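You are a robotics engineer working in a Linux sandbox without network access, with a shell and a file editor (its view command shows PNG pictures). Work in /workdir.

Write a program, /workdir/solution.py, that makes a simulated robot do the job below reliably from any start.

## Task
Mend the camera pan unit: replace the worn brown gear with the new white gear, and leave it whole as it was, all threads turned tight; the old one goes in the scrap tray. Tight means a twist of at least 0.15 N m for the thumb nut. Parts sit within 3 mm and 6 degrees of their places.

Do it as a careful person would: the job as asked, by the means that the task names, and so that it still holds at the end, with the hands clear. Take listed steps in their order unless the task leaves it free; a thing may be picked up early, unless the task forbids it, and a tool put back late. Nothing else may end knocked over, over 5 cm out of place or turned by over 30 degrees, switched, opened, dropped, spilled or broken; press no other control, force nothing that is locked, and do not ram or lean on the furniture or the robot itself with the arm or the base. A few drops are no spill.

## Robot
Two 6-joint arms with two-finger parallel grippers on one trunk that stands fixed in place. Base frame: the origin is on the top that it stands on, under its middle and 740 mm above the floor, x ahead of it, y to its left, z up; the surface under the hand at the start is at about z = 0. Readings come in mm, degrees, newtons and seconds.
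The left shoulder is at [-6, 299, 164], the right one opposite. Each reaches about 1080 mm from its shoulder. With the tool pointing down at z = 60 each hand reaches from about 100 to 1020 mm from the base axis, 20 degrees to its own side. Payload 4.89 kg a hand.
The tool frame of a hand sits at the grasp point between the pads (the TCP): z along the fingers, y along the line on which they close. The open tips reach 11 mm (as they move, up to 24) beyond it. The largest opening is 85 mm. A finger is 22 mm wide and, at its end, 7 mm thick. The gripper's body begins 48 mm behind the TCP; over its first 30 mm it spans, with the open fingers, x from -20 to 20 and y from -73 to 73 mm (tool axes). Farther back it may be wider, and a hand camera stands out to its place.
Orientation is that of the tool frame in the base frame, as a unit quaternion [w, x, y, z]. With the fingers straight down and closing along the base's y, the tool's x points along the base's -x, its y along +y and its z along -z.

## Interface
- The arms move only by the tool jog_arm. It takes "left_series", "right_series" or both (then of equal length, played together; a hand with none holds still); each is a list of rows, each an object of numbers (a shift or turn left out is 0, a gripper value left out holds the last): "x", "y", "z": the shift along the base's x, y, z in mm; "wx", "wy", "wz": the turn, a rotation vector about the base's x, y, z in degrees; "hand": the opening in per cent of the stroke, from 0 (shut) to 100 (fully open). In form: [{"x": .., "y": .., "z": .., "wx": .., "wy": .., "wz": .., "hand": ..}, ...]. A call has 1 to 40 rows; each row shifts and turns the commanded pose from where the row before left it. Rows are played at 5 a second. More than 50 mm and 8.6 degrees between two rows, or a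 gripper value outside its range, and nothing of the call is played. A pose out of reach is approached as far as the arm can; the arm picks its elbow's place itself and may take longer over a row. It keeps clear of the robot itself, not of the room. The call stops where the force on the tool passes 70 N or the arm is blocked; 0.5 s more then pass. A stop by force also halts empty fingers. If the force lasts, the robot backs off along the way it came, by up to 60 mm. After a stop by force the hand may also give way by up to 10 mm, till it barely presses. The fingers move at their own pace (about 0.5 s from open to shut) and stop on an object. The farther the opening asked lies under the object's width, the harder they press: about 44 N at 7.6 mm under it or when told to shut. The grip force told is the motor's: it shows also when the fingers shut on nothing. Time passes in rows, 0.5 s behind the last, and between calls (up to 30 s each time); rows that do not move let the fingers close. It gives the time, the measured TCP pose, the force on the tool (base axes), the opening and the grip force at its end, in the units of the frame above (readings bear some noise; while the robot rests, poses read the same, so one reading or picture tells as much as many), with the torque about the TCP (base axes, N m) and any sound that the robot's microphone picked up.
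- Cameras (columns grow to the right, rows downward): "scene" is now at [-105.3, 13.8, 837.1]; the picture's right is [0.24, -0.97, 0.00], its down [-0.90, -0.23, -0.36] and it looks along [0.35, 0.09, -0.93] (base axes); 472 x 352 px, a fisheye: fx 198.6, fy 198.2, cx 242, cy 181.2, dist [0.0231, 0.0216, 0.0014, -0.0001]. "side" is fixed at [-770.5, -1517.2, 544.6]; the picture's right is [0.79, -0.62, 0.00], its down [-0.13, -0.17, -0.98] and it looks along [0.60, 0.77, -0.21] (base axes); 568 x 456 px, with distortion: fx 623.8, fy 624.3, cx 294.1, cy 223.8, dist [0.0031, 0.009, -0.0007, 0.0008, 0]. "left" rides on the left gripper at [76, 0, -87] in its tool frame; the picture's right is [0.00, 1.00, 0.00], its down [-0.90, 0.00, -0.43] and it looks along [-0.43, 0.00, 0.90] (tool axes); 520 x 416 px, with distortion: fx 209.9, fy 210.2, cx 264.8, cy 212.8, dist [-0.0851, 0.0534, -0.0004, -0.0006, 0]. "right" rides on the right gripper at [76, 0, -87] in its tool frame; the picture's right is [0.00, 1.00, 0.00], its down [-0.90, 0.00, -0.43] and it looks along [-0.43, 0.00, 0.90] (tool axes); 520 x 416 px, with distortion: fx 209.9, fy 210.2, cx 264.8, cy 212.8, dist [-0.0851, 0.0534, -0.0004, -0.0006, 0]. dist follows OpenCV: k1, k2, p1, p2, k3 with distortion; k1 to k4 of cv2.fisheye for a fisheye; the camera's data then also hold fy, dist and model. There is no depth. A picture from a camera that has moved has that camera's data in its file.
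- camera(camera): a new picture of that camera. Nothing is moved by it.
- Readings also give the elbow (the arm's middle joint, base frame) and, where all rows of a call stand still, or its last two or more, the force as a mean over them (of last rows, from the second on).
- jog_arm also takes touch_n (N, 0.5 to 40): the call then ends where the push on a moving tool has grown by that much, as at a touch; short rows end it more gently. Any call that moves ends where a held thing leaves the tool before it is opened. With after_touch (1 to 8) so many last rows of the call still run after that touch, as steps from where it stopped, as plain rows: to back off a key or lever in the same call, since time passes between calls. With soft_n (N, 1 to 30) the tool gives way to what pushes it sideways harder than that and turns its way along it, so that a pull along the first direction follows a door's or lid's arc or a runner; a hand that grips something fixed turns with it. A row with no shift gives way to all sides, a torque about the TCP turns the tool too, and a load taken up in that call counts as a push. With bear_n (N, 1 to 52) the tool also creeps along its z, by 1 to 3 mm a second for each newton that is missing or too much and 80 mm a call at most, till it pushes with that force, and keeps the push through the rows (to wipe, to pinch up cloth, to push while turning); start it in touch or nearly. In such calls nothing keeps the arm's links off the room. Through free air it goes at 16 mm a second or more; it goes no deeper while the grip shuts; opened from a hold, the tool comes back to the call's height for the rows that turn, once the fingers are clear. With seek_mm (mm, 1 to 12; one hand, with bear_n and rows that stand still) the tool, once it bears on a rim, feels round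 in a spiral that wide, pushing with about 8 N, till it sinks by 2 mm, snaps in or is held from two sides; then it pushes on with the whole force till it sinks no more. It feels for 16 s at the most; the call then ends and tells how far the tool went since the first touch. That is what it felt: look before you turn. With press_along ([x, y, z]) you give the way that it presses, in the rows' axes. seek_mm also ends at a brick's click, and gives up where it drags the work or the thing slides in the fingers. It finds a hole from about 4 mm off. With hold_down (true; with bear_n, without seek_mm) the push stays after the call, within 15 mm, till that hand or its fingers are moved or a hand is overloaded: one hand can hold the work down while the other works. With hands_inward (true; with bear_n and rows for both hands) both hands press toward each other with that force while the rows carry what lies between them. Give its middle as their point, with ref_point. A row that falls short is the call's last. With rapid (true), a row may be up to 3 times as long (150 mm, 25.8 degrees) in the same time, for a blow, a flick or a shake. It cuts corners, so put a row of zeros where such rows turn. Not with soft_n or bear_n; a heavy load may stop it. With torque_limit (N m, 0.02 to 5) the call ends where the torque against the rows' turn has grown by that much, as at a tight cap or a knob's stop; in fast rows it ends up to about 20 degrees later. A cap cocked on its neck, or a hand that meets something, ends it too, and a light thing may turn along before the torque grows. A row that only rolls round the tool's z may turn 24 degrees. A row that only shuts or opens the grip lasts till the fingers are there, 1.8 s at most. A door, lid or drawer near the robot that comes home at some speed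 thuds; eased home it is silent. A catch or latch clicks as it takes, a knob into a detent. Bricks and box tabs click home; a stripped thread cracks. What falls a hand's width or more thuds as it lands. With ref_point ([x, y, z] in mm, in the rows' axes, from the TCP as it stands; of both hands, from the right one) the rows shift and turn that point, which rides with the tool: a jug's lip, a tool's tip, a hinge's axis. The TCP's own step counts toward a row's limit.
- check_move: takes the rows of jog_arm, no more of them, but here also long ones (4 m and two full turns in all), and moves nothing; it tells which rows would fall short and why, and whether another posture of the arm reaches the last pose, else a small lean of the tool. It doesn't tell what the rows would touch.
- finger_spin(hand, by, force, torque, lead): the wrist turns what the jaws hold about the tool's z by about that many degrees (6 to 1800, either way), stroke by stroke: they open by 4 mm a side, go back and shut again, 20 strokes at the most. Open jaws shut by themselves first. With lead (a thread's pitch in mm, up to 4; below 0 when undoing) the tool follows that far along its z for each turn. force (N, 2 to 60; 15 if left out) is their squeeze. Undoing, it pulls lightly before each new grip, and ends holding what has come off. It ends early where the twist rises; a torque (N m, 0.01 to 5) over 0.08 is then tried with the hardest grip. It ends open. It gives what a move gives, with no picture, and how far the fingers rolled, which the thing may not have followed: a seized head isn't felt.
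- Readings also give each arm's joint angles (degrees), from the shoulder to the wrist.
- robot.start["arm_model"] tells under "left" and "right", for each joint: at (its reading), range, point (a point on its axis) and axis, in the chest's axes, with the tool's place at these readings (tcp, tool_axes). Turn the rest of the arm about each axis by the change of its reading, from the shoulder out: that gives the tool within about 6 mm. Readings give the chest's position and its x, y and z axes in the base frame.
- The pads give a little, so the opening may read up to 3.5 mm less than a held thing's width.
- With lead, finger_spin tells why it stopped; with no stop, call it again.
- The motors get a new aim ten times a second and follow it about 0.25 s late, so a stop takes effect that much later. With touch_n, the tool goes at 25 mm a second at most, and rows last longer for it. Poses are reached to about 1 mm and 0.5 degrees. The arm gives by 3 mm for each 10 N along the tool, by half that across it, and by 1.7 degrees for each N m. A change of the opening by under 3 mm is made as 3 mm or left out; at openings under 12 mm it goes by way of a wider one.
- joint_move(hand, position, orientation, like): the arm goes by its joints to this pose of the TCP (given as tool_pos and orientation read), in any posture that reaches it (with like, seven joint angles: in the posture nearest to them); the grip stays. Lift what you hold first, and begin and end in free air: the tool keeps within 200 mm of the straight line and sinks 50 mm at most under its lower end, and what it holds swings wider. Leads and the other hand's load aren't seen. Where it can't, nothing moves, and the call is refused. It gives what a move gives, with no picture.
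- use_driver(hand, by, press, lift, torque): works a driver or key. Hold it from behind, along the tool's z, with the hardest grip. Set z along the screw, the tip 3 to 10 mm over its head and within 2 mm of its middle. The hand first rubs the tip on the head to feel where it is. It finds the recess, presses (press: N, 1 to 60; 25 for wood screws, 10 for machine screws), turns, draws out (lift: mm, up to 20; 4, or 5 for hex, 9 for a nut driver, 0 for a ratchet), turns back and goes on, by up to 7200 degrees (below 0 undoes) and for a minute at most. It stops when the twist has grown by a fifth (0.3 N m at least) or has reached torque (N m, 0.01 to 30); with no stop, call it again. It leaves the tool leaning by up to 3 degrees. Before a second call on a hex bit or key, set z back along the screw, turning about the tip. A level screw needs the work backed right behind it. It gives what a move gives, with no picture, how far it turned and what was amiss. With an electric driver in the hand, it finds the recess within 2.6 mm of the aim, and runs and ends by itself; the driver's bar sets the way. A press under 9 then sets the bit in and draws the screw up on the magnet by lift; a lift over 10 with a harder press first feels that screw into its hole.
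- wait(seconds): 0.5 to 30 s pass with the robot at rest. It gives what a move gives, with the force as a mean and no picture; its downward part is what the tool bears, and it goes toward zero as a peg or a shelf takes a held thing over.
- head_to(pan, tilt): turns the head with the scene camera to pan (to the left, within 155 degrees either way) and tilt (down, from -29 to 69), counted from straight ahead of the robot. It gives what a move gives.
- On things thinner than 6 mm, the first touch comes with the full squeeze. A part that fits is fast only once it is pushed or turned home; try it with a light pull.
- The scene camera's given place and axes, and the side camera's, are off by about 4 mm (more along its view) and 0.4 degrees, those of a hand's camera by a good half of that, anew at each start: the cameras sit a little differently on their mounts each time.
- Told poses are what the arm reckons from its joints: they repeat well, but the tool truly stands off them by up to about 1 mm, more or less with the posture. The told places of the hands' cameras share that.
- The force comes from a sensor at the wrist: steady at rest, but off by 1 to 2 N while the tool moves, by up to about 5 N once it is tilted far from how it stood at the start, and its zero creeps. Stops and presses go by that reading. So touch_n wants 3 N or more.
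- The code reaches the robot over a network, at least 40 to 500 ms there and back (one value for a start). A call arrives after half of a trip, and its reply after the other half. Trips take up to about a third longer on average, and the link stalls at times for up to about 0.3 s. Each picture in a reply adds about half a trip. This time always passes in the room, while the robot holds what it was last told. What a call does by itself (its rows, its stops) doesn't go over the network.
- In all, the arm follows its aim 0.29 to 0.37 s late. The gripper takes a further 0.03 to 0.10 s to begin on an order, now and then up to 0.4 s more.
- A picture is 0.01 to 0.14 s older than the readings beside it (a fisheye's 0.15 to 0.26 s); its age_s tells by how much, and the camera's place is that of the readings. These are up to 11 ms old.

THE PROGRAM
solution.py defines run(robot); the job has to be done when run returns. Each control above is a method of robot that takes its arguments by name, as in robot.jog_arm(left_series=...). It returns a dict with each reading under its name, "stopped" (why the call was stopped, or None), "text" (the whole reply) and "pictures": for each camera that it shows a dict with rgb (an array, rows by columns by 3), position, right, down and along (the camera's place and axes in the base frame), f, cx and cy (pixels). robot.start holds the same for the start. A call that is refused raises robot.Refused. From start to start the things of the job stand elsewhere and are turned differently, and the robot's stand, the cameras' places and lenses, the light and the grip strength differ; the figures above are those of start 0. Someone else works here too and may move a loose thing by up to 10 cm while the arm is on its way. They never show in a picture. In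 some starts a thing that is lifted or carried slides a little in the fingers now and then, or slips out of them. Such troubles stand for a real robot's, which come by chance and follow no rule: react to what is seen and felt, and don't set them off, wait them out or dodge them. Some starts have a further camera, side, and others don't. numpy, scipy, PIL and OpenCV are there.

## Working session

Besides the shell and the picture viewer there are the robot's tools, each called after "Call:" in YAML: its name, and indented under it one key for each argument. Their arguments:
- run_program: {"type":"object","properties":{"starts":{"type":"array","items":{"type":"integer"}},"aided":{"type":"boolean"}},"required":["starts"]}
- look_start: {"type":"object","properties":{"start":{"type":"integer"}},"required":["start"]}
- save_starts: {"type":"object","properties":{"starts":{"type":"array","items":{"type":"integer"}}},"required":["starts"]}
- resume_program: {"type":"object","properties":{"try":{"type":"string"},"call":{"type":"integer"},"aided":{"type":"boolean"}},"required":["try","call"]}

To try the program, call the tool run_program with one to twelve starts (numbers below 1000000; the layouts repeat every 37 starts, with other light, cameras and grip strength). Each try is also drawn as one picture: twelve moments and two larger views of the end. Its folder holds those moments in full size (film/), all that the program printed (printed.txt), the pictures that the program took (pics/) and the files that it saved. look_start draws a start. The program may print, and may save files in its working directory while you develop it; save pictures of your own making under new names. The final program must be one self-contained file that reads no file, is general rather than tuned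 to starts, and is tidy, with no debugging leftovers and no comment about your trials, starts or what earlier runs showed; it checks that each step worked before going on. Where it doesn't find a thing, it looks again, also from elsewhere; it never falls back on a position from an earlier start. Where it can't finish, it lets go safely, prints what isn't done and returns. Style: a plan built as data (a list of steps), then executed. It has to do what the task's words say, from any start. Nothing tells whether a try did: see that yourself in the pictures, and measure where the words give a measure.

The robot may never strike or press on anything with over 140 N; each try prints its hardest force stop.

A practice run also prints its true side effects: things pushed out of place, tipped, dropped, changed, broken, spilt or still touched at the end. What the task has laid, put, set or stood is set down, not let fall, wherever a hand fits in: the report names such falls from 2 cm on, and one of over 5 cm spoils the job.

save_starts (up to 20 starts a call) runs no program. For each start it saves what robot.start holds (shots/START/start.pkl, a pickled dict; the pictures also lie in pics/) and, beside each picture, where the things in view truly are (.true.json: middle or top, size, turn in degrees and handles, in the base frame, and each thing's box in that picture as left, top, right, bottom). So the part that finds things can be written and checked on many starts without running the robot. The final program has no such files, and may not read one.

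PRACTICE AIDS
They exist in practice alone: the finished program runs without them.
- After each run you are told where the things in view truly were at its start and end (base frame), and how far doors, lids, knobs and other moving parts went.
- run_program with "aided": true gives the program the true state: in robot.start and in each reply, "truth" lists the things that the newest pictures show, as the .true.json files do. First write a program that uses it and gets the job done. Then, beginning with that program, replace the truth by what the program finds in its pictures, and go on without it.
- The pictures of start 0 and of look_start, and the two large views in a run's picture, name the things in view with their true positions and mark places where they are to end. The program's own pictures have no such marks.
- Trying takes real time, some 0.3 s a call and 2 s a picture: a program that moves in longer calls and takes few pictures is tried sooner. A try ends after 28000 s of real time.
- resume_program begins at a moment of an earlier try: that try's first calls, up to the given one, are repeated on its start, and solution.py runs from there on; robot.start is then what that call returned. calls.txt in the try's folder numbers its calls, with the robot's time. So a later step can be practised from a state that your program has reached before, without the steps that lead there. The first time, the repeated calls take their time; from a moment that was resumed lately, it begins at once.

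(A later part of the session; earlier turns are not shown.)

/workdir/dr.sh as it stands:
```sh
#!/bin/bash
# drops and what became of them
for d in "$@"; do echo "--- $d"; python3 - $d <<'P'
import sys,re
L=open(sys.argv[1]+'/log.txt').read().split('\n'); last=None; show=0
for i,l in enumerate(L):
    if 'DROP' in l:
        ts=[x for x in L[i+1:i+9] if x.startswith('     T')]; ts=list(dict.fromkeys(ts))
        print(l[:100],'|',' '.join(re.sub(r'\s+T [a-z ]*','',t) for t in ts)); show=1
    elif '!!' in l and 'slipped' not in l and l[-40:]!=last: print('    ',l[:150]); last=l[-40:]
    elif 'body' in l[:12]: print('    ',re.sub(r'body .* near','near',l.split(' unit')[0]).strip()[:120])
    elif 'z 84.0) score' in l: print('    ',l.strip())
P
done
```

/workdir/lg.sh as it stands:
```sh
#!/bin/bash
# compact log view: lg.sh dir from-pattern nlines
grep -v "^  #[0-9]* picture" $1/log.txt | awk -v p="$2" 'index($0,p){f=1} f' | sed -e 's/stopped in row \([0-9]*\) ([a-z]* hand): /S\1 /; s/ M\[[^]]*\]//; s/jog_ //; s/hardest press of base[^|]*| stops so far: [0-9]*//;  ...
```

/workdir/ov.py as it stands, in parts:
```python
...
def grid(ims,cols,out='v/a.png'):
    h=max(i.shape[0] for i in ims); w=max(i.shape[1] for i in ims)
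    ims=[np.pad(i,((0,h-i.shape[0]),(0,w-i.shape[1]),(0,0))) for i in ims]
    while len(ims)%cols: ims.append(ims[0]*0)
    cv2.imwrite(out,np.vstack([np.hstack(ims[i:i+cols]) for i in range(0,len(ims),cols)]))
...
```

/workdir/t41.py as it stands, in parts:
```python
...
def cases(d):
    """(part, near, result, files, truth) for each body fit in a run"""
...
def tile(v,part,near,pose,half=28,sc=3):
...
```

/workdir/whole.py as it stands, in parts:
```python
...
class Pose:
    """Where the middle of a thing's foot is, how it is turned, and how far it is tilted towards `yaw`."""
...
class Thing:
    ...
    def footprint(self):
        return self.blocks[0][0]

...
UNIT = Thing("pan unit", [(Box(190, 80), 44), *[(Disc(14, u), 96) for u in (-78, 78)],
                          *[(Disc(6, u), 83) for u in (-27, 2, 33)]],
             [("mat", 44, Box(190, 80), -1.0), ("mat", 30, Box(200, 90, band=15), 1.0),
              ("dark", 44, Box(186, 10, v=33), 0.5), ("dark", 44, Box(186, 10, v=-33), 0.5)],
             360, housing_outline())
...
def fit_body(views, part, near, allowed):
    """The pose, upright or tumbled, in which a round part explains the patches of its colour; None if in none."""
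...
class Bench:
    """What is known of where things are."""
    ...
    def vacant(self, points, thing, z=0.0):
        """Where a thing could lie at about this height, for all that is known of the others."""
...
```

Call:
run_program:
  starts: [4,9,15,19,21,33]
  aided: true

```text
start 4: the program ran to its end; ended at 2507 s after 1612 calls; force stops 0; side effects: none; picture: runs/033_start4/film.png
truly, at the start (base frame, mm): pan unit housing middle [234.0, 0.0, 48.0], turned -87.0 degrees; white gear middle [223.0, 213.0, 15.0], turned -84.0 degrees; blue gear middle [234.0, -2.0, 65.0], turned -87.0 degrees; brass output gear middle [236.0, -33.0, 87.0], turned -87.0 degrees; bearing plate middle [234.0, 0.0, 81.0], turned -87.0 degrees; thumb nut middle [229.0, 78.0, 92.0], turned -87.0 degrees; thumb nut middle [238.0, -78.0, 92.0], turned -87.0 degrees; study camera middle [230.0, -34.0, 123.0], turned -87.0 degrees; worn brown gear middle [232.0, 27.0, 57.0], turned -87.0 degrees; pan scrap top [149.0, -265.0, 4.0], turned -83.0 degrees; pan unit leaflet middle [520.0, 38.0, 133.0], turned -87.0 degrees; spares tray middle [223.0, 213.0, 9.0], turned -84.0 degrees
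truly, at the end (base frame, mm): pan unit housing middle [233.0, 0.0, 48.0], turned -86.0 degrees; white gear middle [223.0, 213.0, 15.0], turned -84.0 degrees; blue gear middle [233.0, -2.0, 65.0], turned -86.0 degrees; brass output gear middle [235.0, -33.0, 87.0], turned -86.0 degrees; bearing plate middle [233.0, 0.0, 81.0], turned -86.0 degrees; thumb nut middle [268.0, 44.0, 53.0], turned 25.0 degrees; thumb nut middle [347.0, -133.0, 9.0], turned -59.0 degrees; study camera middle [134.0, -100.0, 22.0], turned -90.0 degrees; worn brown gear middle [231.0, 27.0, 57.0], turned -86.0 degrees; pan scrap top [149.0, -265.0, 4.0], turned -83.0 degrees
take off the thumb nut at the motor end: the thumb nut at the motor end slipped out of the fingers
take off the thumb nut at the motor end: the thumb nut at the motor end is not to be found
take off the thumb nut at the motor end: the thumb nut at the motor end is not to be found
take off the thumb nut at the motor end: the left hand has no room or reach
take off the thumb nut at the motor end: the thumb nut at the motor end is not to be found
take off the thumb nut at the motor end: the left hand has no room or reach
recover: the left hand has no room or reach
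recover: the left hand has no room or reach
recover: the left hand has no room or reach
recover: the left hand has no room or reach
recover: the left hand has no room or reach
recover: the left hand has no room or reach
recover: the left hand has no room or reach
recover: the left hand has no room or reach
recover: the left hand has no room or reach
Not done: take off the thumb nut at the motor end; take off the bearing plate; take off the spacer; take off the brass output gear; take off the blue gear; scrap the worn brown gear; put on the new white gear; put on the blue gear; put on the brass output gear; put on the spacer; put on the bearing plate; put on the thumb nut at the motor end; tighten the thumb nut at the motor end; put on the thumb nut at the output end; tighten the thumb nut at the output end; put on the study camera

start 9: the program ran to its end; ended at 3277 s after 2419 calls; force stops 1, the hardest at 70 N; side effects: none; picture: runs/033_start9/film.png
truly, at the start (base frame, mm): pan unit housing middle [168.0, 31.0, 48.0], turned -112.0 degrees; white gear middle [248.0, 320.0, 15.0], turned -65.0 degrees; blue gear middle [167.0, 29.0, 65.0], turned -112.0 degrees; brass output gear middle [156.0, 0.0, 87.0], turned -112.0 degrees; bearing plate middle [168.0, 31.0, 81.0], turned -112.0 degrees; thumb nut middle [197.0, 103.0, 92.0], turned -112.0 degrees; thumb nut middle [139.0, -42.0, 92.0], turned -112.0 degrees; study camera middle [150.0, 2.0, 123.0], turned -112.0 degrees; worn brown gear middle [178.0, 56.0, 57.0], turned -112.0 degrees; pan scrap top [163.0, -269.0, 4.0], turned -73.0 degrees; pan unit leaflet middle [500.0, -108.0, 133.0], turned -84.0 degrees
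truly, at the end (base frame, mm): pan unit housing middle [167.0, 30.0, 48.0], turned -112.0 degrees; white gear middle [178.0, 55.0, 57.0], turned 43.0 degrees; blue gear middle [167.0, 28.0, 65.0], turned -112.0 degrees; brass output gear middle [243.0, -6.0, 25.0], turned -133.0 degrees; orange spacer middle [301.0, 161.0, 4.0], turned -91.0 degrees; bearing plate middle [300.0, -180.0, 21.0], turned -60.0 degrees; thumb nut middle [328.0, -227.0, 9.0], turned -29.0 degrees; thumb nut middle [274.0, -133.0, 9.0], turned -119.0 degrees; study camera middle [240.0, -65.0, 23.0], turned -102.0 degrees; worn brown gear middle [164.0, -272.0, 15.0], turned -128.0 degrees; pan scrap top [175.0, -272.0, 4.0], turned -85.0 degrees
take off the thumb nut at the motor end: the thumb nut at the motor end slipped out of the fingers
put on the brass output gear: the brass output gear slipped out of the fingers
put on the brass output gear: the brass output gear is not to be found
put on the brass output gear: the right hand did not get where it was sent
put on the brass output gear: the fingers did not close on the brass output gear
put on the brass output gear: the brass output gear is not to be found
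put on the brass output gear: the fingers did not close on the brass output gear
put on the brass output gear: the brass output gear is not to be found
put on the brass output gear: the brass output gear is not to be found
put on the brass output gear: the brass output gear is not to be found
Not done: put on the brass output gear; put on the spacer; put on the bearing plate; put on the thumb nut at the motor end; tighten the thumb nut at the motor end; put on the thumb nut at the output end; tighten the thumb nut at the output end; put on the study camera

start 15: the program crashed; ended at 583 s after 155 calls; force stops 0; side effects: none; picture: runs/033_start15/film.png
truly, at the start (base frame, mm): pan unit housing middle [193.0, 34.0, 48.0], turned -91.0 degrees; white gear middle [208.0, 227.0, 15.0], turned -104.0 degrees; blue gear middle [193.0, 32.0, 65.0], turned -91.0 degrees; brass output gear middle [192.0, 1.0, 87.0], turned -91.0 degrees; bearing plate middle [193.0, 34.0, 81.0], turned -91.0 degrees; thumb nut middle [193.0, 112.0, 92.0], turned -91.0 degrees; thumb nut middle [192.0, -44.0, 92.0], turned -91.0 degrees; study camera middle [186.0, 1.0, 123.0], turned -91.0 degrees; worn brown gear middle [193.0, 61.0, 57.0], turned -91.0 degrees; pan scrap top [330.0, -328.0, 4.0], turned -88.0 degrees; pan unit leaflet middle [487.0, 99.0, 133.0], turned -77.0 degrees; scrap tray middle [330.0, -328.0, 9.0], turned -88.0 degrees
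truly, at the end (base frame, mm): pan unit housing middle [192.0, 33.0, 48.0], turned -91.0 degrees; white gear middle [208.0, 227.0, 15.0], turned -104.0 degrees; blue gear middle [192.0, 31.0, 65.0], turned -91.0 degrees; brass output gear middle [191.0, 0.0, 87.0], turned -91.0 degrees; orange spacer middle [341.0, 20.0, 4.0], turned -150.0 degrees; bearing plate middle [200.0, -160.0, 21.0], turned -30.0 degrees; thumb nut middle [247.0, -187.0, 9.0], turned 6.0 degrees; thumb nut middle [153.0, -133.0, 9.0], turned -180.0 degrees; study camera middle [294.0, -60.0, 22.0], turned -90.0 degrees; worn brown gear middle [192.0, 60.0, 57.0], turned -91.0 degrees; pan scrap top [330.0, -328.0, 4.0], turned -88.0 degrees; pan unit leaflet middle [487.0, 99.0, 133.0], turned -77.0 degrees; spares tray middle [208.0, 227.0, 9.0], turned -104.0 degrees; plate rest middle [45.0, -140.0, 9.0], turned -90.0 degrees
take off the thumb nut at the motor end: the thumb nut at the motor end slipped out of the fingers
take off the spacer: the spacer slipped out of the fingers
Traceback (most recent call last):
  File "solution.py", line 1581, in run
    _run(Dropper(Logged(robot)))
    ~~~~^^^^^^^^^^^^^^^^^^^^^^^^
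  File "solution.py", line 1398, in run
    if not carry_out(job, step):
           ~~~~~~~~~^^^^^^^^^^^
  File "solution.py", line 1388, in carry_out
    if attempt(job, *step):
       ~~~~~~~^^^^^^^^^^^^
  File "solution.py", line 1376, in attempt
    action(job, *things)
    ~~~~~~^^^^^^^^^^^^^^
  File "solution.py", line 1471, in g
    r = f(self, *a, **k)
  File "solution.py", line 1101, in take_off
    self.take(part)
    ~~~~~~~~~^^^^^^
  File "solution.py", line 1471, in g
    r = f(self, *a, **k)
  File "solution.py", line 1199, in take
    self.pick(part, pose, False)
    ~~~~~~~~~^^^^^^^^^^^^^^^^^^^
  File "solution.py", line 1210, in pick
    hold = hand.straddle(part, pose, on_pin)
  File "solution.py", line 1471, in g
    r = f(self, *a, **k)
  File "solution.py", line 1021, in straddle
    turns = 180.0 + np.array([0, 12, -12] + [180] * (part is SPACER and pose.tilt > 70))
                                            ~~~~~~^~~~~~~~~~~~~~~~~~~~~~~~~~~~~~~~~~~~~
TypeError: can't multiply sequence by non-int of type 'numpy.bool'

start 19: the program crashed; ended at 1117 s after 539 calls; force stops 0; side effects: none; picture: runs/033_start19/film.png
truly, at the start (base frame, mm): pan unit housing middle [160.0, 66.0, 48.0], turned -61.0 degrees; white gear middle [233.0, 320.0, 15.0], turned -101.0 degrees; blue gear middle [161.0, 64.0, 65.0], turned -61.0 degrees; brass output gear middle [176.0, 37.0, 87.0], turned -61.0 degrees; bearing plate middle [160.0, 66.0, 81.0], turned -61.0 degrees; thumb nut middle [123.0, 134.0, 92.0], turned -61.0 degrees; thumb nut middle [198.0, -3.0, 92.0], turned -61.0 degrees; study camera middle [171.0, 34.0, 123.0], turned -61.0 degrees; worn brown gear middle [148.0, 89.0, 57.0], turned -61.0 degrees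; pan scrap top [213.0, -143.0, 4.0], turned -171.0 degrees; pan unit leaflet middle [485.0, 55.0, 133.0], turned -77.0 degrees; spares tray middle [233.0, 320.0, 9.0], turned -101.0 degrees
truly, at the end (base frame, mm): pan unit housing middle [159.0, 65.0, 48.0], turned -62.0 degrees; white gear middle [146.0, 89.0, 57.0], turned -166.0 degrees; blue gear middle [161.0, 63.0, 65.0], turned -62.0 degrees; brass output gear middle [176.0, 36.0, 87.0], turned -62.0 degrees; orange spacer middle [321.0, 54.0, 4.0], turned -177.0 degrees; bearing plate middle [300.0, -20.0, 21.0], turned -60.0 degrees; thumb nut middle [328.0, -66.0, 9.0], turned 121.0 degrees; thumb nut middle [272.0, 27.0, 9.0], turned 9.0 degrees; study camera middle [234.0, 137.0, 22.0], turned -60.0 degrees; worn brown gear middle [215.0, -142.0, 15.0], turned -89.0 degrees; pan scrap top [213.0, -143.0, 4.0], turned -171.0 degrees; scrap tray middle [213.0, -143.0, 9.0], turned -171.0 degrees; pan unit leaflet middle [485.0, 55.0, 133.0], turned -77.0 degrees; plate rest middle [45.0, -190.0, 9.0], turned -90.0 degrees; spares tray middle [233.0, 320.0, 9.0], turned -101.0 degrees
take off the thumb nut at the output end: the thumb nut at the output end slipped out of the fingers
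put on the new white gear: the new white gear slipped out of the fingers
put on the new white gear: the new white gear slipped out of the fingers
put on the new white gear: the new white gear slipped out of the fingers
put on the blue gear: the blue gear slipped out of the fingers
put on the spacer: the fingers did not close on the spacer
Traceback (most recent call last):
  File "solution.py", line 1581, in run
    _run(Dropper(Logged(robot)))
    ~~~~^^^^^^^^^^^^^^^^^^^^^^^^
  File "solution.py", line 1398, in run
    if not carry_out(job, step):
           ~~~~~~~~~^^^^^^^^^^^
  File "solution.py", line 1388, in carry_out
    if attempt(job, *step):
       ~~~~~~~^^^^^^^^^^^^
  File "solution.py", line 1376, in attempt
    action(job, *things)
    ~~~~~~^^^^^^^^^^^^^^
  File "solution.py", line 1471, in g
    r = f(self, *a, **k)
  File "solution.py", line 1121, in put_on
    self.take(part)
    ~~~~~~~~~^^^^^^
  File "solution.py", line 1471, in g
    r = f(self, *a, **k)
  File "solution.py", line 1199, in take
    self.pick(part, pose, False)
    ~~~~~~~~~^^^^^^^^^^^^^^^^^^^
  File "solution.py", line 1210, in pick
    hold = hand.straddle(part, pose, on_pin)
  File "solution.py", line 1471, in g
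    r = f(self, *a, **k)
  File "solution.py", line 1021, in straddle
    turns = 180.0 + np.array([0, 12, -12] + [180] * (part is SPACER and pose.tilt > 70))
                                            ~~~~~~^~~~~~~~~~~~~~~~~~~~~~~~~~~~~~~~~~~~~
TypeError: can't multiply sequence by non-int of type 'numpy.bool'

start 21: the program ran to its end; ended at 1489 s after 535 calls; force stops 0; side effects: none; picture: runs/033_start21/film.png
truly, at the start (base frame, mm): pan unit housing middle [178.0, 75.0, 48.0], turned -164.0 degrees; white gear middle [189.0, 253.0, 15.0], turned -75.0 degrees; blue gear middle [176.0, 74.0, 65.0], turned -164.0 degrees; brass output gear middle [146.0, 66.0, 87.0], turned -164.0 degrees; bearing plate middle [178.0, 75.0, 81.0], turned -164.0 degrees; thumb nut middle [253.0, 96.0, 92.0], turned -164.0 degrees; thumb nut middle [103.0, 54.0, 92.0], turned -164.0 degrees; study camera middle [144.0, 72.0, 123.0], turned -164.0 degrees; worn brown gear middle [204.0, 82.0, 57.0], turned -164.0 degrees; pan scrap top [227.0, -192.0, 4.0], turned 46.0 degrees; pan unit leaflet middle [458.0, -66.0, 133.0], turned -97.0 degrees; spares tray middle [189.0, 253.0, 9.0], turned -75.0 degrees
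truly, at the end (base frame, mm): pan unit housing middle [178.0, 72.0, 48.0], turned -164.0 degrees; white gear middle [204.0, 79.0, 57.0], turned 21.0 degrees; blue gear middle [176.0, 71.0, 65.0], turned -3.0 degrees; brass output gear middle [146.0, 63.0, 87.0], turned -165.0 degrees; bearing plate middle [178.0, 72.0, 81.0], turned -164.0 degrees; thumb nut middle [253.0, 93.0, 92.0], turned -139.0 degrees; thumb nut middle [103.0, 51.0, 92.0], turned 167.0 degrees; study camera middle [144.0, 69.0, 123.0], turned -164.0 degrees; worn brown gear middle [228.0, -193.0, 15.0], turned 149.0 degrees; pan scrap top [227.0, -192.0, 4.0], turned 46.0 degrees
take off the blue gear: the blue gear slipped out of the fingers
put on the blue gear: the blue gear slipped out of the fingers
put on the thumb nut at the output end: the thumb nut at the output end slipped out of the fingers
The worn gear is in the scrap tray, and the unit is whole again with the new gear in it.

start 33: the program ran to its end; ended at 3766 s after 2351 calls; force stops 0; side effects: none; picture: runs/033_start33/film.png
truly, at the start (base frame, mm): pan unit housing middle [265.0, 54.0, 48.0], turned -64.0 degrees; white gear middle [221.0, 278.0, 15.0], turned -68.0 degrees; blue gear middle [266.0, 52.0, 65.0], turned -64.0 degrees; brass output gear middle [279.0, 24.0, 87.0], turned -64.0 degrees; bearing plate middle [265.0, 54.0, 81.0], turned -64.0 degrees; thumb nut middle [231.0, 124.0, 92.0], turned -64.0 degrees; thumb nut middle [299.0, -16.0, 92.0], turned -64.0 degrees; study camera middle [274.0, 22.0, 123.0], turned -64.0 degrees; worn brown gear middle [253.0, 78.0, 57.0], turned -64.0 degrees; pan scrap top [235.0, -202.0, 4.0], turned 165.0 degrees; pan unit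 leaflet middle [477.0, 45.0, 133.0], turned -87.0 degrees; spares tray middle [221.0, 278.0, 9.0], turned -68.0 degrees
truly, at the end (base frame, mm): pan unit housing middle [264.0, 53.0, 48.0], turned -65.0 degrees; white gear middle [221.0, 278.0, 15.0], turned -68.0 degrees; blue gear middle [265.0, 51.0, 65.0], turned -65.0 degrees; brass output gear middle [279.0, 23.0, 87.0], turned -65.0 degrees; bearing plate middle [264.0, 53.0, 81.0], turned -65.0 degrees; thumb nut middle [231.0, 124.0, 92.0], turned -65.0 degrees; thumb nut middle [297.0, -18.0, 98.0], turned 105.0 degrees; study camera middle [154.0, -36.0, 22.0], turned -120.0 degrees; worn brown gear middle [253.0, 78.0, 57.0], turned -65.0 degrees; pan scrap top [235.0, -202.0, 4.0], turned 165.0 degrees
take off the thumb nut at the output end: the thumb nut at the output end slipped out of the fingers
take off the thumb nut at the output end: the thumb nut at the output end is not to be found
take off the thumb nut at the output end: the thumb nut at the output end is not to be found
take off the thumb nut at the output end: the thumb nut at the output end is not to be found
take off the thumb nut at the output end: the thumb nut at the output end is not to be found
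take off the thumb nut at the output end: the thumb nut at the output end is not to be found
take off the thumb nut at the output end: the thumb nut at the output end is not to be found
take off the thumb nut at the output end: the thumb nut at the output end is not to be found
take off the thumb nut at the output end: the thumb nut at the output end is not to be found
Not done: take off the thumb nut at the output end; take off the thumb nut at the motor end; take off the bearing plate; take off the spacer; take off the brass output gear; take off the blue gear; scrap the worn brown gear; put on the new white gear; put on the blue gear; put on the brass output gear; put on the spacer; put on the bearing plate; put on the thumb nut at the motor end; tighten the thumb nut at the motor end; put on the thumb nut at the output end; tighten the thumb nut at the output end; put on the study camera
```

```bash
cd /workdir; for s in 4 9 15 19 21 33; do ./dr.sh runs/033_start$s | head -22; done
```

```text
--- runs/033_start4
  DROP thumb nut at the motor end [324.1, 4.0, 184.9] row {'x': 32, 'y': -25, 'z': 0} | [269.0, 46.0, 53.0] 26.0 0 [44.0, 62.0] [347.0, -133.0, 9.0] -59.0 0 [0.0, 18.0]
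     match (252.19 53.85 yaw 0.00 z 84.0) score 0.59
     near (355.27 -124.33 yaw 0.00 z 0.0) -> None None
     near (270.93 46.17 yaw 0.00 z 44.0) -> None None
     near (199.43 82.83 yaw 0.00 z 44.0) -> None None
     near (247.10 90.17 yaw 0.00 z 44.0) -> None None
     near (210.43 216.67 yaw 0.00 z 0.0) -> None None
     near (267.83 -81.50 yaw 0.00 z 44.0) -> None None
     near (207.33 -79.67 yaw 0.00 z 44.0) -> None None
     near (207.33 -85.17 yaw 0.00 z 44.0) -> None None
     near (209.17 -85.33 yaw 0.00 z 44.0) -> None None
     near (267.83 -81.67 yaw 0.00 z 44.0) -> None None
     near (271.33 -79.67 yaw 0.00 z 44.0) -> None None
     near (203.50 -19.17 yaw 0.00 z 44.0) -> None None
     near (80.67 10.00 yaw 0.00 z 0.0) -> None None
     near (203.50 -21.17 yaw 0.00 z 44.0) -> None None
     near (211.00 217.50 yaw 0.00 z 0.0) -> None None
       !! find thumb nut at the motor end OutOfReach('the thumb nut at the motor end is not to be found')
     match (251.55 55.07 yaw 0.00 z 84.0) score 0.57
     near (210.43 214.83 yaw 0.00 z 0.0) -> None None
     near (269.10 -84.00 yaw 0.00 z 44.0) -> None None
--- runs/033_start9
  DROP thumb nut at the motor end [195.7, 102.7, 184.8] row {'x': 0, 'y': 0, 'z': 29} | [197.0, 102.0, 98.0] -58.0 0 [89.0, 107.0] [274.0, -133.0, 9.0] -119.0 0 [0.0, 18.0]
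  DROP brass output gear [250.3, -3.1, 185.2] row {'x': -24, 'y': -32, 'z': 0} | [243.0, -6.0, 25.0] -133.0 0 [0.0, 50.0]
     near (238.30 0.90 yaw 0.00 z 0.0) -> None None
     near (238.30 0.90 yaw 0.00 z 0.0) -> None None
     near (46.30 -159.10 yaw 0.00 z 0.0) -> None None
     near (46.30 -151.10 yaw 0.00 z 0.0) -> None None
     near (46.30 -227.10 yaw 0.00 z 0.0) -> None None
     near (238.00 0.00 yaw 0.00 z 0.0) -> None None
     near (238.00 0.00 yaw 0.00 z 0.0) -> None None
     near (-74.00 92.00 yaw 0.00 z 0.0) -> None None
     near (-74.00 76.00 yaw 0.00 z 0.0) -> None None
     near (46.00 -224.00 yaw 0.00 z 0.0) -> None None
     near (-70.00 -280.00 yaw 0.00 z 0.0) -> None None
       !! find brass output gear OutOfReach('the brass output gear is not to be found')
       !! withdraw  OutOfReach('the right hand did not get where it was sent')
     near (238.30 0.90 yaw 0.00 z 0.0) -> None None
     near (238.30 0.90 yaw 0.00 z 0.0) -> None None
     near (46.30 -155.10 yaw 0.00 z 0.0) -> None None
     near (46.30 -155.10 yaw 0.00 z 0.0) -> None None
     near (46.30 -155.10 yaw 0.00 z 0.0) -> None None
     near (238.00 0.00 yaw 0.00 z 0.0) -> None None
--- runs/033_start15
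  DROP thumb nut at the motor end [193.1, 111.5, 185.3] row {'x': 0, 'y': 0, 'z': 29} | [193.0, 111.0, 98.0] -57.0 0 [89.0, 107.0] [153.0, -133.0, 9.0] -180.0 0 [0.0, 18.0]
  DROP spacer [340.0, 19.9, 113.4] row {'x': 0, 'y': 0, 'z': -36} | [341.0, 20.0, 4.0] -150.0 0 [0.0, 9.0]
     near (341.08 19.90 yaw 0.00 z 0.0) -> (337.92 18.53 yaw 31.04 z 6.4 tilt 45) [340.7, 20.2, 9.6]
       !! straddle spacer TypeError("can't multiply sequence by non-int of type 'numpy.bool'")
--- runs/033_start19
  DROP thumb nut at the output end [272.8, 27.0, 184.8] row {'x': 37, 'y': 16, 'z': 0} | [123.0, 134.0, 92.0] -62.0 0 [83.0, 101.0] [279.0, -13.0, 11.0] 73.0 90 [-2.0, 24.0]
     near (281.97 -11.50 yaw 0.00 z 0.0) -> (271.31 -11.31 yaw -15.59 z 13.0 tilt 77) [279.8, -13.7, 15.0]
     near (313.87 -228.10 yaw 0.00 z 0.0) -> (314.60 -228.55 yaw 36.57 z 3.5 tilt 2) [314.9, -228.4, 12.5]
  DROP new white gear [233.4, 319.5, 184.6] row {'x': 0, 'y': 0, 'z': 30} | [233.0, 320.0, 15.0] -103.0 0 [4.0, 26.0]
     near (233.40 319.50 yaw 0.00 z 0.0) -> (233.65 319.70 yaw 162.94 z 8.7 tilt 14) [231.2, 320.5, 19.3]
  DROP new white gear [217.7, 248.7, 184.9] row {'x': -8, 'y': -36, 'z': 0} | [231.0, 308.0, 15.0] -102.0 0 [4.0, 26.0]
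     near (231.03 308.70 yaw 0.00 z 0.0) -> (231.52 308.02 yaw 65.41 z 10.3 tilt 21) [233.1, 311.6, 20.6]
     near (336.37 -219.50 yaw 0.00 z 0.0) -> (334.86 -218.17 yaw -65.99 z 5.7 tilt 7) [335.4, -219.4, 16.6]
  DROP new white gear [334.7, -218.7, 82.2] row {'x': 0, 'y': 0, 'z': 26} | [335.0, -218.0, 11.0] 11.0 0 [0.0, 22.0]
     near (334.70 -218.70 yaw 0.00 z 0.0) -> (334.45 -218.41 yaw 115.86 z 4.8 tilt 7) [333.9, -217.3, 15.7]
  DROP blue gear [320.2, 80.8, 184.9] row {'x': 0, 'y': 0, 'z': 26} | [319.0, 83.0, 11.0] -150.0 0 [0.0, 22.0]
     near (320.20 84.47 yaw 0.00 z 0.0) -> (319.28 82.40 yaw -148.82 z 4.3 tilt 1) [319.1, 82.3, 15.3]
       !! take spacer Trouble('the fingers did not close on the spacer')
     near (321.34 54.02 yaw 0.00 z 0.0) -> (324.50 53.81 yaw -179.85 z 6.1 tilt 49) [321.1, 53.8, 9.0]
       !! straddle spacer TypeError("can't multiply sequence by non-int of type 'numpy.bool'")
--- runs/033_start21
  DROP blue gear [279.5, -79.5, 98.2] row {'x': 0, 'y': 0, 'z': -43} | [286.0, -72.0, 11.0] 149.0 0 [0.0, 22.0]
     near (286.83 -72.17 yaw 0.00 z 0.0) -> (286.42 -72.46 yaw -118.53 z 1.7 tilt 1) [286.4, -72.6, 12.7]
  DROP blue gear [280.2, -79.8, 159.5] row {'x': 0, 'y': 0, 'z': 26} | [279.0, -80.0, 11.0] 151.0 0 [0.0, 22.0]
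     near (280.20 -79.80 yaw 0.00 z 0.0) -> (278.68 -80.11 yaw -10.18 z 2.0 tilt 1) [278.9, -80.2, 13.0]
  DROP thumb nut at the output end [168.4, -32.6, 158.5] row {'x': 0, 'y': 0, 'z': 26} | [254.0, 93.0, 92.0] -140.0 0 [83.0, 101.0] [167.0, -33.0, 9.0] 154.0 0 [0.0, 18.0]
     near (168.40 -32.60 yaw 0.00 z 0.0) -> (166.08 -31.85 yaw -47.51 z 3.5 tilt 7) [166.9, -32.7, 12.4]
--- runs/033_start33
  DROP thumb nut at the output end [232.3, -5.4, 185.5] row {'x': -32, 'y': 6, 'z': 0} | [231.0, 124.0, 92.0] -65.0 0 [83.0, 101.0] [297.0, -18.0, 98.0] 105.0 0 [89.0, 107.0]
     near (243.30 20.27 yaw 0.00 z 44.0) -> None None
     match (261.36 110.98 yaw 0.00 z 84.0) score 0.56
     near (272.63 -36.57 yaw 0.00 z 44.0) -> None None
     near (327.63 -10.90 yaw 0.00 z 44.0) -> None None
     near (201.13 119.27 yaw 0.00 z 44.0) -> None None
     near (254.30 143.10 yaw 0.00 z 44.0) -> None None
     near (326.50 -10.17 yaw 0.00 z 44.0) -> None None
     near (271.50 -35.83 yaw 0.00 z 44.0) -> None None
     near (275.17 -37.50 yaw 0.00 z 44.0) -> None None
     near (277.00 -39.33 yaw 0.00 z 44.0) -> None None
     near (255.00 142.17 yaw 0.00 z 44.0) -> None None
     near (328.17 -10.17 yaw 0.00 z 44.0) -> None None
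     near (77.00 8.17 yaw 0.00 z 0.0) -> None None
     near (330.00 -8.17 yaw 0.00 z 44.0) -> None None
     near (275.00 -39.33 yaw 0.00 z 44.0) -> None None
     near (243.83 21.17 yaw 0.00 z 44.0) -> None None
     near (244.00 23.17 yaw 0.00 z 44.0) -> None None
     near (256.83 144.17 yaw 0.00 z 44.0) -> None None
       !! find thumb nut at the output end OutOfReach('the thumb nut at the output end is not to be found')
     near (239.63 27.60 yaw 0.00 z 44.0) -> None None
```

```bash
cd /workdir && grep -l "held thing left" runs/0[0-3]*/log.txt | grep -v "runs/03[123]" | while read f; do echo $f; grep -B3 -A1 "held thing left" $f | cut -c1-210 | sed 's/ M\[[^]]*\]//' | head -12; done; echo; ./lg.sh runs/033_start19 "== put_on spacer" 24 170
```

```text
runs/020_start0/log.txt
  #351 874s jog_ r [262.2, 39.7, 41.6] yaw -89.6 F[0.0, 1.1, 0.2] w27.4  
  #352 876s jog_ r [262.2, 39.8, 25.5] yaw -89.6 F[-0.6, 0.7, 0.6] w27.4 {'touch_n': 5.0} 
  #353 878s jog_ r [262.2, 39.8, 25.4] yaw -90.1 F[-0.6, 0.3, 0.6] w13.0  
  #354 879s jog_ r [262.2, 39.5, 123.7] yaw -90.1 F[-0.4, 1.4, -0.5] w0.0  stopped in row 4 (right hand): the held thing left the tool
  !! take spacer Trouble('the spacer slipped out of the fingers')
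--
  #423 picture right find-pan unit
  #424 995s jog_ r [165.6, -81.2, 140.4] yaw 120.0 F[-0.4, 0.7, 0.0] w40.0  
  #425 998s jog_ r [165.8, -80.2, 120.4] yaw 120.0 F[-1.6, 1.1, -0.3] w40.0 {'touch_n': 3.5} stopped in row 12 (right hand): TOUCH
  #426 1003s jog_ r [164.7, -80.9, 107.6] yaw 120.0 F[-0.7, 0.7, 1.3] w0.0 {'bear_n': 5, 'seek_mm': 4} the right tool went since the first touch: [-0.6, -0.2, -0.8] | stopped in row 2 (rig
  !! fit bearing plate Trouble('the bearing plate slipped out of the fingers')
runs/021_start0/log.txt
  #16 1008s jog_ r [165.3, -79.9, 129.4] yaw 120.4 F[-0.8, 0.2, 0.3] w55.4  
  #17 1010s jog_ r [165.0, -80.2, 102.2] yaw 120.4 F[-0.4, 0.7, 1.1] w55.4 {'touch_n': 5} 
  #18 1012s jog_ r [165.0, -80.2, 102.2] yaw 120.1 F[-0.3, 0.3, 0.9] w40.0  
  #19 1013s jog_ r [165.1, -80.0, 116.5] yaw 120.1 F[-1.1, 0.0, 1.2] w0.0  stopped in row 6 (right hand): the held thing left the tool
  #20 1015s jog_ r [164.9, -80.2, 185.2] yaw 120.2 F[-0.5, 1.0, 0.3] w0.0  
runs/024_start0/log.txt
  #294 1491s jog_ r [164.6, -81.7, 143.4] yaw 120.4 F[0.1, -0.4, -2.2] w40.0  
  #295 1492s jog_ r [164.6, -81.8, 184.8] yaw 120.4 F[0.3, -0.9, -1.8] w40.0  
==== trial (0, -2, 0) touch
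  #297 1495s jog_ r [130.2, -102.2, 179.0] yaw 168.3 F[0.5, 0.3, 0.0] w0.0  stopped in row 8 (right hand): the held thing left the tool
  !! find pan unit Trouble('the bearing plate slipped out of the fingers')
runs/026_start40/log.txt
  #92 471s jog_ l [192.8, -147.8, 101.9] yaw -34.7 F[0.0, -1.0, -0.1] w55.6 {'touch_n': 5.0} 
   > straddle bearing plate 0.0
  #93 473s jog_ l [192.8, -147.7, 101.9] yaw -34.7 F[-0.1, -0.6, -0.2] w40.0  
  #94 475s jog_ l [192.7, -147.7, 127.2] yaw -34.7 F[-0.3, -0.6, -1.0] w0.0  stopped in row 8 (left hand): the held thing left the tool
  !! take bearing plate Trouble('the bearing plate slipped out of the fingers')
--
  #308 771s jog_ l [339.2, -319.1, 184.7] yaw -64.7 F[0.0, -0.8, -1.9] w40.0  
== fit bearing plate
  #310 773s jog_ l [192.8, -147.1, 185.2] yaw -34.6 F[1.0, -0.4, -0.7] w38.0  
  #311 774s jog_ l [192.7, -147.4, 176.8] yaw -34.6 F[-0.1, -1.0, -0.4] w0.0  stopped in row 1 (left hand): the held thing left the tool
  !! fit bearing plate Trouble('the bearing plate slipped out of the fingers')
runs/026_start57/log.txt
  #92 473s jog_ r [180.5, 2.6, 102.1] yaw 7.5 F[-0.1, 0.4, 0.2] w54.9 {'touch_n': 5.0} 
   > straddle bearing plate 0.0
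  #93 475s jog_ r [180.4, 2.6, 102.1] yaw 7.5 F[-0.2, 0.6, -0.4] w40.0  
  #94 477s jog_ r [180.4, 2.3, 130.5] yaw 7.5 F[0.2, 0.1, -0.7] w0.0  stopped in row 8 (right hand): the held thing left the tool
  !! take bearing plate Trouble('the bearing plate slipped out of the fingers')
runs/029_start35/log.txt
  #380 1056s jog_ l [375.0, 38.5, 29.1] yaw -110.0 F[0.1, 0.0, -0.1] w21.6  
  #381 1058s jog_ l [374.4, 38.5, 184.6] yaw -110.0 F[-0.3, 0.0, -1.3] w21.6  
== fit thumb nut at the output end
  #383 1060s jog_ l [288.3, -72.2, 184.2] yaw -127.5 F[-0.3, -0.1, -0.5] w0.0  heard: thud | stopped in row 4 (left hand): the held thing left the tool
  !! fit thumb nut at the output end Trouble('the thumb nut at the output end slipped out of the fingers')

== put_on spacer
  #501 1068s r [93.6, 27.6, 174.7] yaw -151.5 F[0.0, 1.3, 1.0] w30.0  
     match (160.00 64.51 yaw -61.63 z 0.0) score 0.94
     outline (160.13 64.44 yaw -61.67 z 0.0) share 1.00
   > find pan unit (160.13 64.44 yaw -61.67 z 0.0)
     T pan unit housing [159.0, 65.0, 48.0] -62.0 0 [0.0, 96.0]
== take spacer
  #504 1070s r [236.2, 102.9, 184.8] yaw -150.0 F[0.1, 0.5, 1.6] w30.0  
  #505 1072s r [235.6, 102.7, 135.1] yaw -150.0 F[0.0, 0.8, 1.3] w30.0  
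     match (302.20 140.70 yaw 179.77 z 0.0) score 0.99
     share blue 0.00
     share red 0.00
     outline (301.84 140.68 yaw 179.77 z 0.0) share 1.00
   > find spacer (301.84 140.68 yaw 179.77 z 0.0)
     T orange spacer [301.0, 141.0, 4.0] 180.0 0 [0.0, 9.0]
  #508 1073s r [235.9, 103.0, 185.4] yaw -150.0 F[0.3, 0.3, 1.0] w30.0  
  #509 1080s r [302.3, 140.4, 184.7] yaw -0.2 F[-0.5, 0.3, 0.8] w26.9  
  #510 1081s r [302.0, 140.5, 41.8] yaw -0.1 F[0.2, 0.5, 1.3] w26.9  
  #511 1083s r [302.1, 140.5, 25.5] yaw -0.1 F[-0.4, 0.3, 1.4] w26.9 {'touch_n': 5.0} 
   > straddle spacer (180.0, 25.5, 0.0)
  #512 1084s r [302.1, 140.5, 25.4] yaw -0.1 F[-0.4, 0.4, 1.4] w0.0  
  !! take spacer Trouble('the fingers did not close on the spacer')
  !! put_on spacer Trouble('the fingers did not close on the spacer')
== recover 
```

```bash
cd /workdir && grep -n "!! \|> straddle\|> find thumb" runs/033_start4/log.txt | sed -n 5,22p | cut -c1-170; n=$(grep -n "!! recover" runs/033_start4/log.txt | head -1 | cut -d: -f1); sed -n "$((n-32)),$((n))p" runs/033_start4/log.txt | grep -v picture | sed 's/ M\[[^]]*\]//' | cut -c1-170 | tail -22; echo; n=$(grep -n "!! withdraw" runs/033_start9/log.txt | head -1 | cut -d: -f1); sed -n "$((n-8)),$((n+3))p" runs/033_start9/log.txt | sed 's/ M\[[^]]*\]//' | cut -c1-260; grep -n "force on the tool passed\|70 N" runs/033_start9/log.txt | cut -c1-300 | head -3
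cat > t42.py <<'E'
from t41 import *
ims=[]
for d,ks in (('runs/033_start15',[0]),('runs/033_start19',[3,7]),('runs/033_start9',[0,5]),('runs/033_start4',[1])):
    C=cases(d)
    for k in ks:
        part,near,U,vs,T=C[k]
        b=Bench(); b.poses[UNIT]=U; b.seated=set()
        pose=fit_body(vs,part,near,lambda p:b.vacant(p,part,near.z))
        print(d,part.name,T and (T['centre'],T['tilt']),pose and (round(pose.tilt),round(pose.yaw)))
        if pose is None: pose=Pose(*T['centre'][:2],0,near.z)
        h=max(14,part.footprint.diameter)
        ims+=[tile(v,part,near,pose,h,84/h) for v in vs]
grid(ims,6)
E
python3 t42.py
```

```text
117:  !! take_off thumb nut at the motor end Trouble('the thumb nut at the motor end slipped out of the fingers')
466:  !! find thumb nut at the motor end OutOfReach('the thumb nut at the motor end is not to be found')
469:  !! take thumb nut at the motor end OutOfReach('the thumb nut at the motor end is not to be found')
470:  !! take_off thumb nut at the motor end OutOfReach('the thumb nut at the motor end is not to be found')
901:  !! find thumb nut at the motor end OutOfReach('the thumb nut at the motor end is not to be found')
904:  !! take thumb nut at the motor end OutOfReach('the thumb nut at the motor end is not to be found')
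905:  !! take_off thumb nut at the motor end OutOfReach('the thumb nut at the motor end is not to be found')
1077:   > find thumb nut at the motor end (274.32 44.62 yaw 171.19 z 69.9 tilt 137)
1080:  !! straddle thumb nut at the motor end OutOfReach('the left hand has no room or reach')
1081:  !! take thumb nut at the motor end OutOfReach('the left hand has no room or reach')
1082:  !! take_off thumb nut at the motor end OutOfReach('the left hand has no room or reach')
1501:  !! find thumb nut at the motor end OutOfReach('the thumb nut at the motor end is not to be found')
1504:  !! take thumb nut at the motor end OutOfReach('the thumb nut at the motor end is not to be found')
1505:  !! take_off thumb nut at the motor end OutOfReach('the thumb nut at the motor end is not to be found')
1692:   > find thumb nut at the motor end (272.97 43.91 yaw 164.99 z 72.2 tilt 152)
1699:   > straddle thumb nut at the motor end (192.0, 25.5, 68.0)
1719:  !! take thumb nut at the motor end OutOfReach('the left hand has no room or reach')
1720:  !! take_off thumb nut at the motor end OutOfReach('the left hand has no room or reach')
  !! take_off thumb nut at the motor end OutOfReach('the left hand has no room or reach')
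== recover 
  #1455 2454s jog_ l [268.1, 44.6, 185.1] yaw -3.0 F[-0.2, 0.1, -1.3] w22.0  stops so far: 1
== park 
  #1456 check: left hand would fall short: row 2, 3 (row 2: joint 3 at its end (1 is at the shoulder); short by 2.0 mm and 11.0 degrees; no clear posture r
  #1457 check: left hand would fall short: row 2, 3 (row 2: joint 3 at its end (1 is at the shoulder); short by 1.0 mm and 14.0 degrees; no clear posture r
  #1458 check: left hand would fall short: row 2, 3 (row 2: joint 3 at its end (1 is at the shoulder); short by 1.0 mm and 20.0 degrees; no clear posture r
  #1459 check: left hand would fall short: row 2, 3 (row 2: joint 3 at its end (1 is at the shoulder); short by 1.0 mm and 24.0 degrees; no clear posture r
  #1460 check: left hand would fall short: row 2, 3 (row 2: joint 3 at its end (1 is at the shoulder); short by 2.0 mm and 17.0 degrees; no clear posture r
  #1461 check: left hand would fall short: row 2, 3 (row 2: joint 3 at its end (1 is at the shoulder); short by 1.0 mm and 17.0 degrees; no clear posture r
  #1462 check: left hand would fall short: row 2, 3 (row 2: joint 3 at its end (1 is at the shoulder); short by 1.0 mm and 26.0 degrees; no clear posture r
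  #1463 check: left hand would fall short: row 2, 3 (row 2: joint 3 at its end (1 is at the shoulder); short by 2.0 mm and 20.0 degrees; no clear posture r
  #1464 check: left hand would fall short: row 2, 3 (row 2: joint 3 at its end (1 is at the shoulder); short by 2.0 mm and 10.0 degrees; no clear posture r
  #1465 check: left hand would fall short: row 2, 3 (row 2: joint 3 at its end (1 is at the shoulder); short by 2.0 mm and 27.0 degrees; no clear posture r
  #1466 check: left hand would fall short: row 2, 3 (row 2: joint 3 at its end (1 is at the shoulder); short by 2.0 mm and 27.0 degrees; no clear posture r
  #1467 check: left hand would fall short: row 2, 3 (row 2: joint 3 at its end (1 is at the shoulder); short by 1.0 mm and 29.0 degrees; no clear posture r
  #1468 check: left hand would fall short: row 2, 3 (row 2: joint 3 at its end (1 is at the shoulder); short by 2.0 mm and 28.0 degrees; no clear posture r
  #1469 check: left hand would fall short: row 2, 3 (row 2: joint 3 at its end (1 is at the shoulder); short by 1.0 mm and 12.0 degrees; no clear posture r
  #1470 check: left hand would fall short: row 2, 3 (row 2: joint 3 at its end (1 is at the shoulder); short by 1.0 mm and 25.0 degrees; no clear posture r
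  #1471 check: left hand would fall short: row 2, 3 (row 2: joint 3 at its end (1 is at the shoulder); short by 1.0 mm and 30.0 degrees; no clear posture r
  !! park  OutOfReach('the left hand has no room or reach')
  !! recover  OutOfReach('the left hand has no room or reach')

  #576 1080s jog_ r [-177.2, -253.3, 135.3] yaw 119.9 F[0.1, 0.6, 0.4] w28.1  
  #577 1081s jog_ r [-176.9, -253.9, 184.4] yaw 119.9 F[0.3, 0.7, 0.1] w28.1  
== put_on brass output gear
== withdraw 
  #578 1084s jog_ r [-1.3, -42.6, 252.3] yaw 81.6 F[0.3, 0.5, 0.3] w28.1  right hand out of reach, approached as far as the arm can: row 8 (row 8: the arm would meet the robot's body; short by 21.0 mm and 2.0 degrees)
  #579 1084s jog_ r [-1.5, -42.7, 252.3] yaw 81.6 F[0.1, 0.3, 0.1] w28.1  right hand out of reach, approached as far as the arm can: row 1 (row 1: the arm would meet the robot's body; short by 41.0 mm and 3.0 degrees)
  #580 1086s jog_ r [-1.5, -42.7, 252.3] yaw 81.6 F[0.1, 0.8, 0.0] w28.1  right hand out of reach, approached as far as the arm can: row 1 (row 1: the arm would meet the robot's body; short by 41.0 mm and 3.0 degrees)
  #581 1086s jog_ r [-1.5, -42.7, 252.3] yaw 81.6 F[0.1, 0.6, 0.3] w28.1  right hand out of reach, approached as far as the arm can: row 1 (row 1: the arm would meet the robot's body; short by 41.0 mm and 3.0 degrees)
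  !! withdraw  OutOfReach('the right hand did not get where it was sent')
  !! put_on brass output gear OutOfReach('the right hand did not get where it was sent')
== recover 
  #582 1088s jog_ r [-1.5, -42.7, 252.3] yaw 81.6 F[0.0, 0.4, 0.3] w42.0  
1628:  #1356 2032s jog_ l [65.4, -221.5, 29.0] yaw -47.4 F[1.4, 0.0, 4.4] M[0.12, 0.27, -0.04] w0.0  stops so far: 1, the hardest at 70 N | stopped in row 1 (left hand): the force on the tool passed its limit at 70 N (the readings are from after the stop)
1632:  #1357 2034s jog_ l [65.3, -221.5, 29.4] yaw -47.4 F[1.2, -0.7, 2.0] M[0.13, 0.24, -0.01] w13.9  stops so far: 1, the hardest at 70 N
1633:  #1358 2036s jog_ l [65.3, -221.0, 183.5] yaw -47.4 F[1.0, -0.5, 0.3] M[0.06, 0.17, -0.02] w13.9  stops so far: 1, the hardest at 70 N
runs/033_start15 spacer ([341.0, 20.0, 4.0], 0) (46, 27)
runs/033_start19 new white gear ([231.0, 308.0, 15.0], 0) (18, 69)
runs/033_start19 spacer ([321.0, 54.0, 4.0], 0) (47, 181)
runs/033_start9 brass output gear ([243.0, -6.0, 25.0], 0) (2, 132)
runs/033_start9 brass output gear ([243.0, -6.0, 25.0], 0) (3, 101)
runs/033_start4 thumb nut at the motor end ([269.0, 46.0, 53.0], 0) None
```

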